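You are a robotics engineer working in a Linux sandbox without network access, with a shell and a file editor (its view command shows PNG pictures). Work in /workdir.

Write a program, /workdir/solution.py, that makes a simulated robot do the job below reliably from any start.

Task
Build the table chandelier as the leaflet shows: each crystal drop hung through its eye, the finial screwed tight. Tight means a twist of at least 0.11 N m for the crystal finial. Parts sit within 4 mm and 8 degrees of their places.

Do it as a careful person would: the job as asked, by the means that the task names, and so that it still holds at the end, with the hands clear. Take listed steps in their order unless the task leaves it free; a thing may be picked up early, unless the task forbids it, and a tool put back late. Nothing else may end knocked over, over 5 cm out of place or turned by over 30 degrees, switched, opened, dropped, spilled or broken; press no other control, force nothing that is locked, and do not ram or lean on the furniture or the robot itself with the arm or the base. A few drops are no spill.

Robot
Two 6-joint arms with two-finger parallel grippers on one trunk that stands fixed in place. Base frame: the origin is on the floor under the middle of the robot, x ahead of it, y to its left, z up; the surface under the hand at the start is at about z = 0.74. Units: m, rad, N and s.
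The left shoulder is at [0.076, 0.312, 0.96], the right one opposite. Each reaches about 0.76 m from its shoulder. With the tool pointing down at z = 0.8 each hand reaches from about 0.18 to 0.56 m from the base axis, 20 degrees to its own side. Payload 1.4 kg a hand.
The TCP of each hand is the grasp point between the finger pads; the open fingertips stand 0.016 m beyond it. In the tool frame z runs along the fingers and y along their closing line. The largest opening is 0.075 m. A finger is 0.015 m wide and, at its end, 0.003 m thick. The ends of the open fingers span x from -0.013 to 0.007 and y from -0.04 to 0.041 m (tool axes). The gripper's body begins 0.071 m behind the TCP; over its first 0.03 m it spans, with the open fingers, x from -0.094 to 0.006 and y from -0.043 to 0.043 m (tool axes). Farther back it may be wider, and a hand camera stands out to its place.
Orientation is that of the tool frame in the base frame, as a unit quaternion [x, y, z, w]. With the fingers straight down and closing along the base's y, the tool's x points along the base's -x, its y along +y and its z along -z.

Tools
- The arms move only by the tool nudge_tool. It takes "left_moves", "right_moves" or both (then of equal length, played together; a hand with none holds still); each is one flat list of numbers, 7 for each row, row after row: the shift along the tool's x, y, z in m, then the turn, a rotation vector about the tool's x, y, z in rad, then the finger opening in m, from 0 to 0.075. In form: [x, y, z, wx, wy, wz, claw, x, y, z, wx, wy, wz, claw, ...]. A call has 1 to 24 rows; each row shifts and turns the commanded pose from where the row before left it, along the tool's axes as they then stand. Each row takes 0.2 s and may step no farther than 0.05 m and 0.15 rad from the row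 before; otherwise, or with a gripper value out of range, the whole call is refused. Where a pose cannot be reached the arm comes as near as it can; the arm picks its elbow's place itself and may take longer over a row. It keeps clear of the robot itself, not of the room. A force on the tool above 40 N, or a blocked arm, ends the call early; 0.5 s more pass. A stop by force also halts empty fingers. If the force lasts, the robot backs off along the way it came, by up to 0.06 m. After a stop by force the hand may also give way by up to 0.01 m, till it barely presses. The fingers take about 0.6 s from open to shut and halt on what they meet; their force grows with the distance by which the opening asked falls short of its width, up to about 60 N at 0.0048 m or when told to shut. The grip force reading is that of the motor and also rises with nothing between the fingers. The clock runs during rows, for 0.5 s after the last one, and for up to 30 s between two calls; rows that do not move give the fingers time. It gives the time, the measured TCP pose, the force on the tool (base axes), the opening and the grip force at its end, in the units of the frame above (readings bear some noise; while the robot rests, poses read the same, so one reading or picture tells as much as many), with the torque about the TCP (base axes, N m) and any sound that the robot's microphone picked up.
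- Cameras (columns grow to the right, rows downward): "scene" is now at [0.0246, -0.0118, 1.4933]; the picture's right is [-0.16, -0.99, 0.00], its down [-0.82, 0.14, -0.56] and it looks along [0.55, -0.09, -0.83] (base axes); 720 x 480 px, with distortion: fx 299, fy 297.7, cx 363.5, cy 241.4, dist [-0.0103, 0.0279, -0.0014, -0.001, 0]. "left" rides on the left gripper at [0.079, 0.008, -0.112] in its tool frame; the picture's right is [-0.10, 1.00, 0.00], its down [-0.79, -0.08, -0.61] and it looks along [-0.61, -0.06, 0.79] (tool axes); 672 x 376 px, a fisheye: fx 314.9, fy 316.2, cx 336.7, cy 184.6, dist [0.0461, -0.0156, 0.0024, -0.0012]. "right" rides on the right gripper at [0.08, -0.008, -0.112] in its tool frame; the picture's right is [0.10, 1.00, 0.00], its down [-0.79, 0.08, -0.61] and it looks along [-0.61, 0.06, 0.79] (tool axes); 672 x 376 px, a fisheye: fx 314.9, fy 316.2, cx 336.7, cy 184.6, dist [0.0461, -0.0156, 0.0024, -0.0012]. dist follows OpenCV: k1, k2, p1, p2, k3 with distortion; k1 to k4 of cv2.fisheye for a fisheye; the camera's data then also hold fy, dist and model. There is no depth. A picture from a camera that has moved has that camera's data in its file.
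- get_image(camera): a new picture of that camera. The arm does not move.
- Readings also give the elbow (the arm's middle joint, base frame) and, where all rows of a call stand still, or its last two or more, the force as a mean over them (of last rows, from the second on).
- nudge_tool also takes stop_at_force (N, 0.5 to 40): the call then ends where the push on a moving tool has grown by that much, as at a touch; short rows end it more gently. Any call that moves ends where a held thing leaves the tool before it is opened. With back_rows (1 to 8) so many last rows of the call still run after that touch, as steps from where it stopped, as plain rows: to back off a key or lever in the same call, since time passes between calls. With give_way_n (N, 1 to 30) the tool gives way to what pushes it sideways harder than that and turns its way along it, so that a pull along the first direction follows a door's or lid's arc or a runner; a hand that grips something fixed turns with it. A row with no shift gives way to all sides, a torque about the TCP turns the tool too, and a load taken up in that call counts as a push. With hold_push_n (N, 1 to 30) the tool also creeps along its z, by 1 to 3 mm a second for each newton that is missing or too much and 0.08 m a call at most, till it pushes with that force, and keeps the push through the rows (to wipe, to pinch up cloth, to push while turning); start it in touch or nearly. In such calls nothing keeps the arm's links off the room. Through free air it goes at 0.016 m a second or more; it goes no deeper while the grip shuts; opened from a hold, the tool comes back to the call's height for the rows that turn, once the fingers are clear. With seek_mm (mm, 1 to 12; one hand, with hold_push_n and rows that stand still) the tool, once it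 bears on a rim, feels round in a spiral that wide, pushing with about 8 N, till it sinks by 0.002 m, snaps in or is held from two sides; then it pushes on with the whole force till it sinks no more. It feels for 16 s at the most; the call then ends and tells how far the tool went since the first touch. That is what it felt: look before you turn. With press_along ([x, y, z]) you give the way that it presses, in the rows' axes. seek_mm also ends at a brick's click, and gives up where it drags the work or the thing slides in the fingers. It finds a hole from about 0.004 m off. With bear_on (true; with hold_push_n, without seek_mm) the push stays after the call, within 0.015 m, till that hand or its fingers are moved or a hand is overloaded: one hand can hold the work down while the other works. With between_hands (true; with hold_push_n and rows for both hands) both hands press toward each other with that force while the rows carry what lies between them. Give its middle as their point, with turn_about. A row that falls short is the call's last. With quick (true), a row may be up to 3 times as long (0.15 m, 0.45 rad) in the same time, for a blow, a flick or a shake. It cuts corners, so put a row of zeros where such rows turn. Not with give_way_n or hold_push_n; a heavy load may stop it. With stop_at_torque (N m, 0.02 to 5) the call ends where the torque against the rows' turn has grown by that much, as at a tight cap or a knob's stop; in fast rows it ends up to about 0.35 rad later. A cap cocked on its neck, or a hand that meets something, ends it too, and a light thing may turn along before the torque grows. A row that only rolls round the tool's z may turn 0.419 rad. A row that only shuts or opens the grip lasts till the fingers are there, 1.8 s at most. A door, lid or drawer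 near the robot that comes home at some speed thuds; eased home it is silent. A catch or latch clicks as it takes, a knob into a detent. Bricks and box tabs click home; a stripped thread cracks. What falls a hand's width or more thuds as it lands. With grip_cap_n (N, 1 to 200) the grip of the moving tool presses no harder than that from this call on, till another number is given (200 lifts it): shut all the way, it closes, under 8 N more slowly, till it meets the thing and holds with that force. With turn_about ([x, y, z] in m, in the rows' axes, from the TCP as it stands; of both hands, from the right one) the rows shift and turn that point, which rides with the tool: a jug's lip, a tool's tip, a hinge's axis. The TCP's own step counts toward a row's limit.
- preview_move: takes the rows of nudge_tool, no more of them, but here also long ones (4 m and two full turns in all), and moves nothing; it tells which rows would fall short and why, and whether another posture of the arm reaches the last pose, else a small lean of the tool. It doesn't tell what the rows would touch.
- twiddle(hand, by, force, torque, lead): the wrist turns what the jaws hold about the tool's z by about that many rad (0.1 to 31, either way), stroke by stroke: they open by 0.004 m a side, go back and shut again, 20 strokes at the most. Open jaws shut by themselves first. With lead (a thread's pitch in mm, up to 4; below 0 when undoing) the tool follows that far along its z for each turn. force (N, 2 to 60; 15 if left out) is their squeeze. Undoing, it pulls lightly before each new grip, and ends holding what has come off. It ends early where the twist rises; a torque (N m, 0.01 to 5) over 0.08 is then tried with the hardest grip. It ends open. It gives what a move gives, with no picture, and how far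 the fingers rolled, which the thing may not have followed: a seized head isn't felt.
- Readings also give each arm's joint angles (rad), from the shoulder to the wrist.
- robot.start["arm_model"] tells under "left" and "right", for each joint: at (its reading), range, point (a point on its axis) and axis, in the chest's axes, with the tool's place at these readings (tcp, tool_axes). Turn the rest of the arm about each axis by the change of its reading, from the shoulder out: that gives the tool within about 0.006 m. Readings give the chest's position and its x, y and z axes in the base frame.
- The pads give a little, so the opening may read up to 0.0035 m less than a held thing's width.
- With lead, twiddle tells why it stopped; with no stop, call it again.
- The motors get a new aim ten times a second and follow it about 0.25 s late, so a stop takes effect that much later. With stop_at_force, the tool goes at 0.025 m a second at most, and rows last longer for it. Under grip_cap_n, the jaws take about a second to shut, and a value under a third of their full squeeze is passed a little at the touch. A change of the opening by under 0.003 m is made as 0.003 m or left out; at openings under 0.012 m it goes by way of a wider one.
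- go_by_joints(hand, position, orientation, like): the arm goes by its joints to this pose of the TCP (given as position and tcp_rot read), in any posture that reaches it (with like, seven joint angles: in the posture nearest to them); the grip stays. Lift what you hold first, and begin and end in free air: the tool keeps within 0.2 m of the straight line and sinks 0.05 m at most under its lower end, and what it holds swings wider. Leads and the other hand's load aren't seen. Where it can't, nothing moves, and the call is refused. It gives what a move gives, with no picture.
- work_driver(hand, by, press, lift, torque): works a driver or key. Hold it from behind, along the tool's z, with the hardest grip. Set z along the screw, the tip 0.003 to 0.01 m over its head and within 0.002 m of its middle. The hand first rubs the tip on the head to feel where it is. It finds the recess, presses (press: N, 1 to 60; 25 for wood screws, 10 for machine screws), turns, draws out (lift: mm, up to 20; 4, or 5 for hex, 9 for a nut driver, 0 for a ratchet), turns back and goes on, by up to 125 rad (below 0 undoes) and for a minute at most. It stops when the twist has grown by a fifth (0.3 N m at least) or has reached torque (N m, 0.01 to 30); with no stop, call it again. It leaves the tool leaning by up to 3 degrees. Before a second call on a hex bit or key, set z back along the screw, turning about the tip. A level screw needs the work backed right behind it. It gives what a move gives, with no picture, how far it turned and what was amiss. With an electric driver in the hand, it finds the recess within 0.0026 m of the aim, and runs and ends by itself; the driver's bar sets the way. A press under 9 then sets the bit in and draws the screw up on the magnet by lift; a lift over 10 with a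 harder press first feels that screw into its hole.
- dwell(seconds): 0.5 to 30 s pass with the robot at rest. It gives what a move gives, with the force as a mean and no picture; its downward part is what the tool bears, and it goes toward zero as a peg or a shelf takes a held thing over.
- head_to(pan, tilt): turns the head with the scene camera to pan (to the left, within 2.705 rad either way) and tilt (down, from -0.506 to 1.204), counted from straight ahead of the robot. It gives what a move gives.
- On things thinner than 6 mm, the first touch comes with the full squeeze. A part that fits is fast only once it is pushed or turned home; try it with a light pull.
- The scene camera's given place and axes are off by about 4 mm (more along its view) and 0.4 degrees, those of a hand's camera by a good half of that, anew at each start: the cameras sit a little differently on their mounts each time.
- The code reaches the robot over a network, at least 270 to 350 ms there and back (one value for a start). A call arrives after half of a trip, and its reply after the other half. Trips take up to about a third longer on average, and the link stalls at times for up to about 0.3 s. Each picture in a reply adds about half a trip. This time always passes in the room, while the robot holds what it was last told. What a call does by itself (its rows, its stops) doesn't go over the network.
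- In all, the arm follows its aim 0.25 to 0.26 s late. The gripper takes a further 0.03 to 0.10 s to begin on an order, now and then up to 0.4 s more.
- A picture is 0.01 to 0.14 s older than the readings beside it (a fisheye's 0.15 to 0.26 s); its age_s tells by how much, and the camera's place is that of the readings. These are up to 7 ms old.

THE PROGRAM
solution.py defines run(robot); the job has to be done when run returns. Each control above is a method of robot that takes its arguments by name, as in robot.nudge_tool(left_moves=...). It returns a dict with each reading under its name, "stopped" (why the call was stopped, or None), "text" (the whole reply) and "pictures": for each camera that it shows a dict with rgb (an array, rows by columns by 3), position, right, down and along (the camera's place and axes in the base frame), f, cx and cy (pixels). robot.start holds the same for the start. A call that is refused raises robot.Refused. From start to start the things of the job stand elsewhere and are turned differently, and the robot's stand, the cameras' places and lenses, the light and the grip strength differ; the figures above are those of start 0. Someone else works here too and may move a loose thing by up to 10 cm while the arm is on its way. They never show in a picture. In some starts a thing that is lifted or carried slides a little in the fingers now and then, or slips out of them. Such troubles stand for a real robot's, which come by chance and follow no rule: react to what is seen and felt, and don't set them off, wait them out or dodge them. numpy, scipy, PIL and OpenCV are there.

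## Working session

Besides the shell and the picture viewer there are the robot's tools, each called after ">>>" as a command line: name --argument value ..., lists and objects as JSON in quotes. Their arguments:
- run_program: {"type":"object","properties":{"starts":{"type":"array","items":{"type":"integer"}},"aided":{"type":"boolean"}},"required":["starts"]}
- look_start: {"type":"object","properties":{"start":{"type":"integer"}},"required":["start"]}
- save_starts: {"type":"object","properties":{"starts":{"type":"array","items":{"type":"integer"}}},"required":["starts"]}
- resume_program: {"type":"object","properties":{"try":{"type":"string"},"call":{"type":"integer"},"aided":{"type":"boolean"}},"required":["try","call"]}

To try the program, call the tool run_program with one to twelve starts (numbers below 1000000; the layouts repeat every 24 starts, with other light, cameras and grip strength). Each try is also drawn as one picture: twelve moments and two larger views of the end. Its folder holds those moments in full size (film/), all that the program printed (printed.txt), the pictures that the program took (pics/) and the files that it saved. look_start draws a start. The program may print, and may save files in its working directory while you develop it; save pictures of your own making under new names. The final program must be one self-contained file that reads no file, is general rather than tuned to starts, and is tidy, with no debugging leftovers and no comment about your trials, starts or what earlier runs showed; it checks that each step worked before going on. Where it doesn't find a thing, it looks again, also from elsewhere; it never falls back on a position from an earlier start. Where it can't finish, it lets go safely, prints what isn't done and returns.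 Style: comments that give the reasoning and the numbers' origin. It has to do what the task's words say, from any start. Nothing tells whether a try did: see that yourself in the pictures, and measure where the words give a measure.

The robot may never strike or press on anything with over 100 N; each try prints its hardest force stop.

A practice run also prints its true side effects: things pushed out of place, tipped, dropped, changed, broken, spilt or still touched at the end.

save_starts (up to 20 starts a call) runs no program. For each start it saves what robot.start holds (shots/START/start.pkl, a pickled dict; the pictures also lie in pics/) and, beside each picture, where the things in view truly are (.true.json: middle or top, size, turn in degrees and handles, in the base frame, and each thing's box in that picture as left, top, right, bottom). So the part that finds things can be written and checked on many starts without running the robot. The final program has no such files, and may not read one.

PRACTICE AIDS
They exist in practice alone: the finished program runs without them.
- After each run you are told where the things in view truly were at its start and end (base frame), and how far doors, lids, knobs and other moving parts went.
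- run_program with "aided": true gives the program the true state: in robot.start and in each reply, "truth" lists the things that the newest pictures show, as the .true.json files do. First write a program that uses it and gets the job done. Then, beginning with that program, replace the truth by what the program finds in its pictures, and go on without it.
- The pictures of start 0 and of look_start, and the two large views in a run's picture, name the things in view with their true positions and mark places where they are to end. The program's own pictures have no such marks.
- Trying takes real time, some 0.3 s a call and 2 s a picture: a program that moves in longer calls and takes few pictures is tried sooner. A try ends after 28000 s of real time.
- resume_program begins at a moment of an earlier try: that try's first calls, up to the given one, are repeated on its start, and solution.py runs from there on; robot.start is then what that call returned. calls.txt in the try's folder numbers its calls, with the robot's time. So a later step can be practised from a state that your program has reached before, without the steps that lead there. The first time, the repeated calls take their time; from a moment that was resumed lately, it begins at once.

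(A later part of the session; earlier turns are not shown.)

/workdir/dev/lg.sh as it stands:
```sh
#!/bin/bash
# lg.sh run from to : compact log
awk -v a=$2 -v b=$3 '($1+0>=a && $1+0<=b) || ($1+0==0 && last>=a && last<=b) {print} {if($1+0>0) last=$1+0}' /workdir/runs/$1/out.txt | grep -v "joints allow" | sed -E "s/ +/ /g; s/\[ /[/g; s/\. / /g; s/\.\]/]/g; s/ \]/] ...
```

View /workdir/view/a.png

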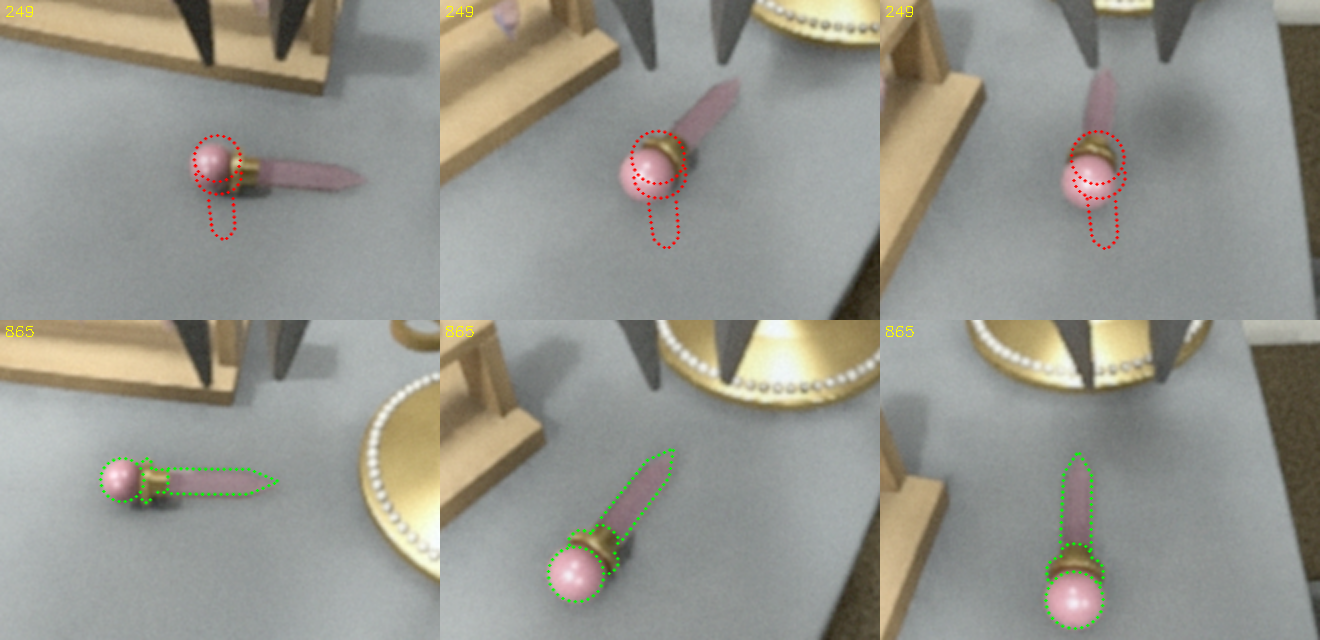

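```bash
cd /workdir && W=170 dev/lg.sh 033_start74 44 112 | grep -vE "see .*_scene (mat|rack|leaflet|small)" | cut -c1-170 | tail -62; python dev/v.py 033_start74 $(grep -m1 "_scene large" runs/033_start74/out.txt | awk '{print $1}') s=3 b=200,180,560,400 c=1
```

```text
 52 121.2 FAULT drop foot at [537.6 -118.1 749.4]
Trouble with the large star: injected slip
 54 124.6 WITHDRAW left None 0.0751
 55 125.7 WITHDRAW right foot 0.0
 57 127.9 claw r (0.014,) -> 0.0139 0.0
 58 132.4 mv r 13 at [479 -395 973] [3 30] err [1.3 -1.1 4.7] [-0.3 -0.5 -0] w 0.00 tw -0.00
 59 136.2 mv r 12 at [220 -530 1000] [-45 0] err [0.6 -0.2 3.5] [-0.5 -0.5 0.1] w 0.00 tw 0.03
 61 137.6 see 061_scene foot 0.33 9/27 sd [5 5 0.3] d [-3.7 -9 -0] [0 0 0]
 61 137.6 see 061_scene large star 0.53 52/98 sd [5 5 0.3] d [1.7 0.2 0] [0 0 0]
 61 137.6 SURVEY 0.2520000000000001 [('foot', [534.0, -116.0, 740.0], 1), ('large star', [520.0, -339.0, 750.0], -42), ('small star', [390.0, -329.0, 750.0], -42), ('spac
 62 145.5 mv r 11 at [433 -392 945] [7 25] err [-1.3 0.5 -1.3] [0.1 0.2 -0] w 0.00 tw 0.01
 63 148.9 mv r 10 at [489 -160 925] [51 45] err [0.6 0.8 -2.5] [0.1 0 0] w 0.00 tw 0.04
 64 148.9 see 064_right foot 0.98 41/102 sd [7.9 7.7 1.2] d [4 -1 0.4] [0 0 -0.2]
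 65 151.9 mv r 3 at [482 -147 925] [36 45] err [-0.3 1.4 1.4] [0.1 -0.3 0] w 0.00 tw 0.02
 66 151.9 see 066_right foot 1.00 42/122 sd [1.6 1.6 1.2] d [-1.1 -1.5 -0.7] [0 0.1 0]
 67 154.9 mv r 3 at [475 -133 925] [21 45] err [0.5 0.5 2.6] [0.1 -0.3 -0] w 0.00 tw -0.06
 68 154.9 see 068_right foot 1.00 41/115 sd [1.4 1.3 1.2] d [0 -1.5 0.3] [0 0 -0.2]
 69 157.9 mv r 3 at [473 -117 925] [6 45] err [-0.1 -1.7 0.9] [-0.2 0 -0.2] w 0.00 tw 0.04
 70 157.9 see 070_right foot 0.98 48/106 sd [1.4 1.2 1.1] d [-0.1 -1.6 0.7] [0.1 -0.1 0.3]
 71 160.8 mv r 3 at [475 -101 925] [-9 45] err [-1.2 -1 0.1] [0 0 -0.3] w 0.00 tw -0.02
 72 160.8 see 072_right foot 0.96 48/106 sd [1.3 1.1 1.1] d [0.6 -0.1 0.7] [0 -0.1 0.1]
 72 160.8 STEM 43.5
 72 160.8 truth []
 73 162.6 claw r (0.0257,) -> 0.0258 0.0
 74 167.8 mv r 11 at [491 -199 856] [66 30] err [0.7 -1.7 1.3] [-0.2 -0.1 -0.2] w 0.00 tw -0.02
 75 167.8 see 075_right foot 0.89 126/197 sd [2.4 2.3 1.1] d [0.7 -0.6 0.3] [0 0 1.5]
 76 174.6 mv r 13 at [457 -75 856] [-24 30] err [-0.5 0.1 -0.7] [-0.1 0.1 -0.2] w 0.00 tw -0.05
 77 174.6 see 077_right foot 1.00 145/197 sd [1.2 1.5 1.2] d [-0.2 1.1 -1.1] [0 0.1 -0.6]
 78 179.2 mv r 7 at [464 -139 844] [21 30] err [0.2 0.3 -0.1] [0 -0.2 0.1] w 0.00 tw 0.03
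 79 179.2 see 079_right foot 0.99 138/220 sd [1.1 1.1 1.2] d [-1.3 0.8 0.1] [0 0.1 -0.5]
 80 183.0 mv r 6 at [509 -145 923] [44 45] err [-2 -2 1.1] [0.2 -0.2 0] w 0.00 tw 0.08
 81 183.0 see 081_right foot 0.97 125/241 sd [1.2 1 1.1] d [-0.7 1 0.1] [0.1 0.1 1.3]
 82 185.4 mv r 2 at [509 -145 923] [45 45] err [-0.6 -0.9 -0.6] [-0.1 0.2 -0.1] w 0.00 tw 0.03
 83 188.4 mv r 8 at [535 -120 887] [45 45] err [-0.8 -0.7 1.4] [0 -0.2 -0] w 0.00 tw 0.02
 84 188.4 see 084_right foot 0.99 175/287 sd [0.9 0.9 0.9] d [1 -0.1 1.2] [0.1 -0.1 -0.1]
 85 190.6 claw r (0, 200) -> 0.0099 53.8
 86 194.2 mv r 9 at [535 -121 897] [45 45] err [-1.9 0.4 -6.6] [-0.1 0.4 0] w 6.98 tw -0.01
 87 196.3 mv r 3 at [535 -121 897] [45 45] err [-1.4 -1.5 -5.6] [-0.1 0.6 -0.2] w 7.06 tw -0.07
 88 198.1 mv r 2 at [535 -121 897] [45 45] err [-1.7 -0.6 -5.3] [-0.3 0.6 -0.1] w 7.17 tw -0.05
 89 200.0 mv r 2 at [535 -121 897] [45 45] err [-1.2 -0.4 -3.8] [-0.1 0.4 -0] w 7.21 tw -0.02
 90 201.8 mv r 2 at [535 -121 897] [45 45] err [-1 -0.7 -3.8] [-0.1 0.4 -0.1] w 7.24 tw -0.03
 91 203.7 mv r 2 at [535 -121 897] [45 45] err [-0.5 -0.1 -2.7] [-0.1 0.3 0.1] w 7.25 tw 0.04
 92 205.5 mv r 2 at [535 -121 897] [45 45] err [-1.1 -0.3 -3.1] [-0.1 0.5 -0.1] w 7.28 tw -0.03
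 93 210.0 mv r 15 at [427 -91 896] [50 45] err [1 1.1 1.7] [0.1 0.2 0] w 7.36 tw -0.03
 94 214.4 mv r 15 at [321 -62 897] [54 45] err [0.6 1.2 0.4] [0 0.1 -0.1] w 7.37 tw -0.02
 95 218.1 mv r 11 at [321 -62 885] [54 45] err [1.7 1 4.9] [0.4 -0.4 -0.1] w 7.37 tw -0.02
 98 221.8 claw r (0.0257,) -> 0.0258 0.0
 99 224.8 mv r 8 at [301 -90 925] [54 45] err [0.2 1.2 1.9] [0.2 -0.2 0.2] w 0.00 tw 0.06
 100 228.2 mv r 6 at [312 -149 856] [88 30] err [-2.5 -0.1 0.8] [-0.2 0.4 0.1] w 0.00 tw -0.05
 101 228.2 see 101_right foot 0.90 109/177 sd [7.9 7.5 1] d [0.9 -0.3 0.3] [0.1 0.1 1.3]
 102 234.8 mv r 11 at [243 -69 908] [12 15] err [-0.4 -0.8 1] [0 0.2 -0.1] w 0.00 tw -0.03
 103 234.8 see 103_right foot 0.87 128/164 sd [1.2 1.5 1] d [-0.6 1.1 0.3] [0.2 0.1 -0.6]
 104 240.9 mv r 10 at [294 -128 844] [72 30] err [-0.8 -0.2 -1.5] [-0.3 -0.1 -0.2] w 0.00 tw -0.03
 105 240.9 see 105_right foot 0.90 89/170 sd [1.2 1 1] d [0.6 0.5 0.7] [0.1 0 0.5]
 105 240.9 plan large star [-41 35] cpu 33
 106 242.9 claw r (0.0394,) -> 0.0398 0.0
 107 246.7 mv r 11 at [481 -361 829] [40 30] err [0.4 -0.5 1.6] [0 -0.1 0.1] w 0.00 tw -0.01
 108 246.7 see 108_right large star 0.77 203/292 sd [2.2 2.2 1] d [-0.3 0 0.3] [0.1 0 0]
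 109 252.8 mv r 12 at [497 -300 829] [-50 30] err [-0.3 1.8 1] [0.4 0 0] w 0.00 tw -0.02
 110 252.8 see 110_right large star 0.84 199/263 sd [1.1 1.2 0.9] d [-0.2 1.5 -0.9] [0 0 0.1]
 111 257.0 mv r 7 at [510 -329 822] [-5 15] err [-0.2 1 1.5] [0.2 -0.1 0.1] w 0.00 tw -0.05
 112 257.0 see 112_right large star 0.84 267/346 sd [1 1 0.9] d [-0.2 -1 0.4] [0 0 -0.2]
```

View /workdir/view/a.png

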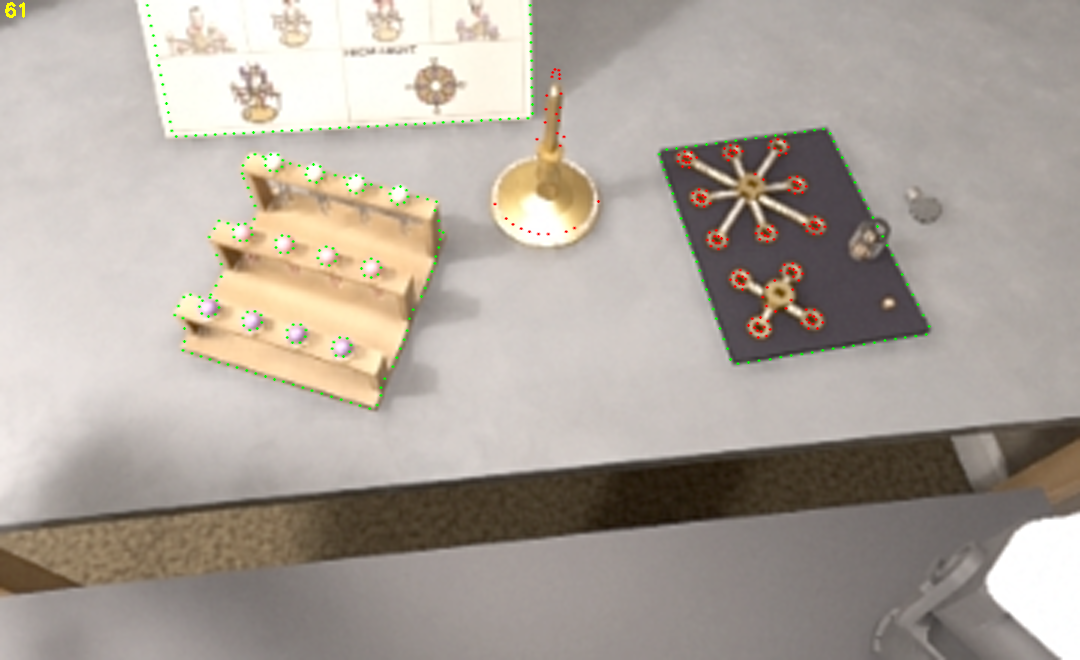

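```bash
cd /workdir && wc -l src/*.py && cat src/10_geometry.py src/20_shapes.py
```

```text
   173 src/10_geometry.py
   174 src/20_shapes.py
   298 src/30_vision.py
   211 src/40_belief.py
   323 src/50_hand.py
   242 src/60_workshop.py
   260 src/70_seeker.py
   268 src/75_handler.py
   315 src/80_job.py
  2264 total
from contextlib import suppress
from itertools import product

import cv2
import numpy as np
from scipy.spatial import ConvexHull
from scipy.spatial.transform import Rotation

MM = 0.001
DEG = np.pi / 180
X, Y, Z = np.eye(3)


# ---------------------------------------------------------------------------
# Geometry. A pose is a 4 x 4 matrix; a small change of pose is six numbers,
# the shift and then the turn about the pose's own origin, in the base's axes.
# ---------------------------------------------------------------------------

def norm(v):
    return np.linalg.norm(v, axis=-1)


def unit(v):
    v = np.asarray(v, float)
    return v / np.maximum(norm(v), 1e-12)[..., None]


def turn(vector):
    return cv2.Rodrigues(np.array(vector, float))[0]


def turn_of(R):
    return Rotation.from_matrix(R).as_rotvec()


def turn_between(a, b):
    """The shortest turn that takes the direction a to the direction b."""
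    axis = np.cross(a, b)
    return turn(unit(axis) * np.arctan2(norm(axis), np.dot(a, b)))


def pose(place=(0, 0, 0), R=np.eye(3)):
    T = np.eye(4)
    T[:3, :3], T[:3, 3] = R, place
    return T


def standing(place, yaw=0.0):
    return pose(place, turn(yaw * Z))


def spin(yaw):
    return pose(R=turn(yaw * Z))


def inverse(T):
    return pose(-T[:3, :3].T @ T[:3, 3], T[:3, :3].T)


def carry(T, points):
    return np.asarray(points) @ T[:3, :3].T + T[:3, 3]


def shifted(T, by):
    return pose(T[:3, 3] + by, T[:3, :3])


def changed(T, change):
    return pose(T[:3, 3] + change[:3], turn(change[3:]) @ T[:3, :3])


def swung(T, pivot, angle):
    """Turned about the vertical through a point."""
    return standing(pivot, angle) @ pose(-pivot) @ T


def change_between(start, end):
    return np.r_[end[:3, 3] - start[:3, 3], turn_of(end[:3, :3] @ start[:3, :3].T)]


def yaw_of(T):
    return np.arctan2(T[1, 0] - T[0, 1], T[0, 0] + T[1, 1])


def tilt_of(T):
    return np.arccos(np.clip(T[2, 2], -1, 1))


def wrap(angle, period=2 * np.pi):
    return (angle + period / 2) % period - period / 2


def radial(angles):
    angles = np.asarray(angles, float)
    return np.stack([np.cos(angles), np.sin(angles), 0 * angles], -1)


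FINGERS_DOWN = np.diag([-1.0, 1.0, -1.0])


def attitude(yaw, pitch):
    """Tool axes with the camera looking toward `yaw` and the fingers leaning
    forward from straight down by `pitch`; the closing line stays level."""
    return turn(yaw * Z) @ turn(-pitch * Y) @ FINGERS_DOWN


def heading_of(T):
    """The yaw and pitch of a tool pose, as `attitude` takes them."""
    yaw = np.arctan2(-T[0, 1], T[1, 1])
    return yaw, np.arctan2(T[:3, 2] @ radial(yaw), -T[2, 2])


class Linkage:
    """One arm's kinematics in closed form: a turn about the vertical, three
    parallel pitch joints, and a yaw and a roll joint that meet in the wrist.
    A link is a complex number, height + i * reach, at zero joint readings."""

    JOINTS = [0, 1, 3, 4, 5, 6]     # the third of the seven readings is no joint

    def __init__(self, model, chest):
        self.mirrored = model["axis"][0][2] < 0
        at = self.angles(model["at"])
        points = np.array(model["point"])[self.JOINTS] + chest
        roll_axis = unit(model["axis"][6])
        wrist = points[5] + roll_axis * ((points[4] - points[5]) @ roll_axis)
        self.limits = np.sort([self.angles(end) for end in np.transpose(model["range"])], axis=0).T
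        self.base = np.r_[points[0, :2], points[1, 2]]
        spans = np.diff([self.base, *points[1:4], wrist], axis=0)
        pitches = np.r_[0, np.cumsum(at[1:4])]
        self.links = (spans[:, 2] + 1j * (spans @ radial(at[0]))) * np.exp(-1j * pitches)
        self.tcp = np.array(model["tool_axes"]) @ (model["tcp"] + chest - wrist)

    def angles(self, readings):
        """The left arm counts three of its joints the other way round."""
        q = np.array(readings, float)[self.JOINTS]
        return np.array([-q[0], *q[1:4], np.pi - q[4], -q[5]]) if self.mirrored else q

    def forward(self, q):
        """The tool's pose, and a point on and the direction of each joint's axis."""
        ends = np.cumsum(self.links * np.exp(1j * np.r_[0, np.cumsum(q[1:4])]))
        ends = self.base + np.outer(ends.imag, radial(q[0])) + np.outer(ends.real, Z)
        pitched = turn(q[0] * Z) @ turn((q[1:4].sum() - np.pi) * Y)
        R = pitched @ turn((np.pi / 2 - q[4]) * X) @ turn(-q[5] * Z) @ FINGERS_DOWN
        axes = np.array([Z, *[pitched[:, 1]] * 3, -pitched[:, 0], R[:, 2]])
        return pose(ends[3] + R @ self.tcp, R), np.vstack([self.base, ends, ends[3]]), axes

    def solve(self, T):
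        """Joint angles for a tool pose (elbow up), and how much room they leave,
        in rad, to the joints' limits and to a stretched arm; below 0 if none."""
        wrist = T[:3, 3] - T[:3, :3] @ self.tcp - self.base
        swing = np.arctan2(wrist[1], wrist[0])
        R = turn(-swing * Z) @ T[:3, :3] @ FINGERS_DOWN
        pitch = np.pi + np.arctan2(R[0, 2], R[2, 2])
        offset, upper, fore, last = self.links
        span = wrist[2] + 1j * np.hypot(*wrist[:2]) - offset - last * np.exp(1j * pitch)
        cosine = (abs(span) ** 2 - abs(upper) ** 2 - abs(fore) ** 2) / (2 * abs(upper * fore))
        bend = np.arccos(np.clip(cosine, -1, 1))
        elbow = bend - np.angle(fore / upper)
        shoulder = np.angle(span / (upper + fore * np.exp(1j * elbow)))
        q = np.array([swing, shoulder, elbow, pitch - shoulder - elbow,
                      np.pi / 2 + np.arcsin(np.clip(R[1, 2], -1, 1)), -np.arctan2(R[1, 0], R[1, 1])])
        stretch = bend - 0.3 - max(cosine - 1, 0)
        return q, min(stretch, (q - self.limits[:, 0]).min(), (self.limits[:, 1] - q).min())

    def weight_torques(self, q):
        """The arm's weight about each joint in N m, from masses usual for an arm
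        of this size. Only its course matters: its effect is calibrated."""
        T, points, axes = self.forward(q)
        places = np.array([points[1:3].mean(0), points[2:4].mean(0), points[4], carry(T, [-0.04, 0, -0.08])])
        weights = 9.81 * np.array([1.3, 1.0, 0.75, 0.6])
        carried = np.arange(6)[:, None] <= [1, 2, 3, 5]
        levers = np.einsum("jk,jmk->jm", np.cross(axes, Z), places - points[:, None])
        return (levers * carried) @ weights


# ---------------------------------------------------------------------------
# The things, each made of convex parts. The sizes are those of the kit and the
# gripper, measured in pictures; lists of sizes are in millimetres.
# ---------------------------------------------------------------------------

TABLE = 0.74
MAT_TOP = TABLE + 10 * MM

COLLAR_TOP = 92.5 * MM      # of the foot: the large star rests here
STEM_SIDE = 9.7 * MM
STEM_SHOULDER = 172 * MM    # where the square stem begins to taper to its thread
THREAD_START, STEM_TOP, THREAD_RADIUS = 178 * MM, 188.2 * MM, 3.4 * MM
HUB_HEIGHT, HUB_RADIUS = 18 * MM, 12.7 * MM
EYE_TOP, EYE_RADIUS, EYE_HOLE = 3.7 * MM, 10.3 * MM, 5.5 * MM
SPACER_HEIGHT, SPACER_RADIUS = 50 * MM, 14.5 * MM
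BEAD_RADIUS = 8.7 * MM
BEAD_RISE = 11 * MM         # a drop's bead has its middle this high above what it hangs in
DROP_REACH = {"pink": 62.5 * MM, "clear": 78.5 * MM, "purple": 46 * MM}     # bead's middle to tip
FINIAL_RADIUS = 15.2 * MM
SLEEVE_RADIUS, SLEEVE_END = 9.2 * MM, 24.7 * MM       # the end as counted from the ball's middle
RACK_ROWS = {"purple": -75 * MM, "pink": 0.0, "clear": 75 * MM}
RACK_HOLES = np.array([-66, -22, 22, 66]) * MM
PEGS = {"large star": (0.055, 0.02, 0.01), "small star": (-0.075, 0.038, 0.01),     # in the mat's frame
        "spacer": (-0.035, -0.07, 0.01), "finial": (-0.1, -0.07, 0.01)}
LEAFLET_LEAN = 32 * DEG
RACK_TIPS = 20 * MM         # the drops' tips hang this high above the table


class Part:
    """A convex piece. `stuff` tells how its outline shows in a picture, `form`
    which simple solid stands in for it when clearances are reckoned, and
    `trust` how exactly its size is known (0: it only hides other parts)."""

    def __init__(self, stuff, form, points, at=np.eye(4), trust=1.0, hole=0.0):
        self.stuff, self.form, self.at, self.trust, self.hole = stuff, form, at, trust, hole
        self.points = np.array(points, float)
        low, high = self.points.min(0), self.points.max(0)
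        self.middle, self.half = (low + high) / 2, (high - low) / 2

    def moved(self, T):
        return Part(self.stuff, self.form, self.points, T @ self.at, self.trust, self.hole)

    def distance(self, points):
        """From points, given in the thing's frame, to this part."""
        local = np.abs(carry(inverse(self.at), points) - self.middle)
        if self.form == "ball":
            return norm(local) - self.half[2]
        if self.form == "round":
            beyond = np.c_[norm(local[:, :2]), local[:, 2]] - self.half[1:]
        else:
            beyond = local - self.half
        return norm(np.maximum(beyond, 0)) + np.minimum(beyond.max(1), 0)


def lathe(stuff, profile, place=(0, 0, 0), sides=32, form="round", **more):
    """A round part from its (radius, height) pairs in metres."""
    ring = radial(np.arange(sides) * 2 * np.pi / sides)
    return Part(stuff, form, np.vstack([r * ring + z * Z for r, z in profile]), pose(place), **more)


def ball(stuff, radius, place=(0, 0, 0), **more):
    profile = [(radius * np.sin(a), radius * np.cos(a)) for a in np.linspace(0, np.pi, 17)]
    return lathe(stuff, profile, place, form="ball", **more)


def block(stuff, xs, ys, zs, at=np.eye(4), **more):
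    return Part(stuff, "box", [(x, y, z) for x in xs for y in ys for z in zs], at, **more)


def mm(*values):
    return np.array(values, float) * MM


def foot_parts(with_stem=True):
    """The square stem counts only while its yaw is known and the spacer's glass doesn't distort it."""
    side = np.array([-STEM_SIDE, STEM_SIDE]) / 2
    parts = [lathe("gold", mm((59.7, 0), (59.7, 5), (57, 8)), sides=64, trust=0.5),
             lathe("white", mm((56, 8), (56, 11)), trust=0),
             lathe("gold", mm((51, 9), (26, 15), (11.2, 23.5)), trust=0),
             lathe("gold", mm((11.2, 23.5), (7.5, 37.3))),
             lathe("gold", mm((7.5, 37.3), (13.2, 52.8), (7.6, 67.8))),
             lathe("gold", mm((7.6, 67.8), (7.5, 81.6))),
             lathe("gold", [mm(7.5, 81.6), mm(13.5, 88.6), (13.7 * MM, COLLAR_TOP)]),
             lathe("gold", [(STEM_SIDE / 2, STEM_SHOULDER), (THREAD_RADIUS, THREAD_START)], trust=0),
             lathe("gold", [(THREAD_RADIUS, THREAD_START), (THREAD_RADIUS, STEM_TOP)])]
    joints = np.linspace(COLLAR_TOP, STEM_SHOULDER, 5)      # in lengths, so that they sort by depth
    return parts + [block("gold", side, side, zs, trust=float(with_stem)) for zs in zip(joints, joints[1:])]


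def star_parts(eyes):
    parts = [lathe("gold", [(HUB_RADIUS, 0), (HUB_RADIUS, HUB_HEIGHT)])]
    for eye in eyes:
        parts.append(lathe("gold", [(EYE_RADIUS, 0), (EYE_RADIUS, EYE_TOP)], eye, hole=EYE_HOLE))
        parts.append(block("gold", (HUB_RADIUS, norm(eye) - EYE_RADIUS), mm(-2.5, 2.5), mm(0, 7),
                           spin(np.arctan2(eye[1], eye[0])), trust=0))
    return parts


def drop_parts(colour, alone=False):
    """A drop about the middle of its bead. While it hangs in something, only the bead shows well."""
    reach = DROP_REACH[colour]
    return [ball({"clear": "white"}.get(colour, colour), BEAD_RADIUS, trust=1 - 0.5 * alone),
            lathe("gold", [(8.8 * MM, -BEAD_RISE), (8.8 * MM, 2.5 * MM - BEAD_RISE)], trust=float(alone)),
            lathe("gold", [(4.5 * MM, -BEAD_RISE), (4.5 * MM, -18 * MM)], trust=float(alone)),
            lathe("glass", [(5 * MM, -18 * MM), (5 * MM, 12 * MM - reach), (0, -reach)], trust=0.5 * alone)]


def rack_place(colour, hole):
    return np.array([RACK_ROWS[colour], RACK_HOLES[hole], RACK_TIPS + DROP_REACH[colour]])


def rack_parts():
    parts = [block("wood", mm(-100, 100), mm(-100, 100), mm(0, 10), trust=0.3)]
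    for colour, x in RACK_ROWS.items():
        top, xs = rack_place(colour, 0)[2] - BEAD_RISE, x + mm(-11, 11)
        parts.append(block("wood", xs, mm(-100, 100), (top - 6 * MM, top), trust=0.3))
        parts += [block("wood", xs, ys, (10 * MM, top - 6 * MM), trust=0.3) for ys in mm((-100, -92), (92, 100))]
    return parts


def mat_parts():
    return [block("dark", mm(-130, 130), mm(-100, 100), (0, MAT_TOP - TABLE)),
            *(lathe("wood", mm((4, 0), (4, 9)), peg, sides=8, trust=0) for peg in PEGS.values())]


def leaflet_parts():
    """An A3 sheet that leans back from its lower edge."""
    return [block("white", mm(0, 2), mm(-210, 210), mm(0, 297), pose(R=turn(LEAFLET_LEAN * Y)))]


def spacer_parts():
    """About its middle."""
    half = [(10 * MM, SPACER_HEIGHT / 2), (SPACER_RADIUS, 13 * MM)]
    return [lathe("glass", half + [(r, -z) for r, z in half])]


def finial_parts():
    """About the middle of its ball."""
    return [ball("glass", FINIAL_RADIUS),
            lathe("steel", [(SLEEVE_RADIUS, -SLEEVE_END), (SLEEVE_RADIUS, -12 * MM)])]


# A finger is a wedge, straight on the camera's side (x = 7) and slanted on the far
# side. Each row: z, the far edge's x, and how far the inner and the outer face lie
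# beyond the opening.
FINGER = mm((15.1, -5.5, 0.14, 2.6), (-11.5, -27.7, 0.8, 7.3), (-48.7, -63.2, 3.75, 22.8), (-71, -94, 4, 24))


def gripper_parts(opening, side):
    """In the tool's frame; the left gripper (side 1) is the right one mirrored."""
    parts = [block("dark", mm(-94, 8), mm(-46, 46), mm(-92, -71), trust=0),
             block("dark", mm(-78, -10), mm(-34, 34), mm(-200, -92), trust=0),
             block("dark", mm(-25, 10), side * (opening / 2 + mm(24, -35)), mm(-78, -64), trust=0)]
    for sign in (-1, 1):
        for k in range(3):
            corners = [(x, sign * (opening / 2 + y), z) for z, far, *ys in FINGER[k:k + 2] for x in (far, 7 * MM) for y in ys]
            parts.append(Part("dark", "box", corners, trust=float(k < 2)))
    return parts


CAMERA_PARTS = [block("dark", mm(64, 106), mm(-22, 22), mm(-142, -99), trust=0),
                block("dark", mm(-10, 70), mm(-12, 12), mm(-136, -112), trust=0)]
FINGER_RACKS = block("dark", mm(-94, 8), mm(-30, 30), mm(-78, -64), trust=0)      # all the room that they slide in

# The robot's own plate, shoulders and mast, as far out as it keeps its hands from them.
BODY_PARTS = [block("dark", (-0.3, 0.155), (-0.45, 0.45), (0.6, 0.89)), lathe("dark", [(0.08, 0.6), (0.08, 1.5)]),
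              *(lathe("dark", [(0.085, 0.6), (0.085, 1.0)], (0.06, y, 0)) for y in (-0.3, 0.3))]

QUARTERS = radial(np.arange(4) * np.pi / 2)
EYES = {"pink": 54 * MM * QUARTERS @ turn(45 * DEG * Z).T,      # in their star's frame, whose
        "clear": 76 * MM * QUARTERS,                            # axes are those of its square hole
        "purple": 38 * MM * QUARTERS}
```

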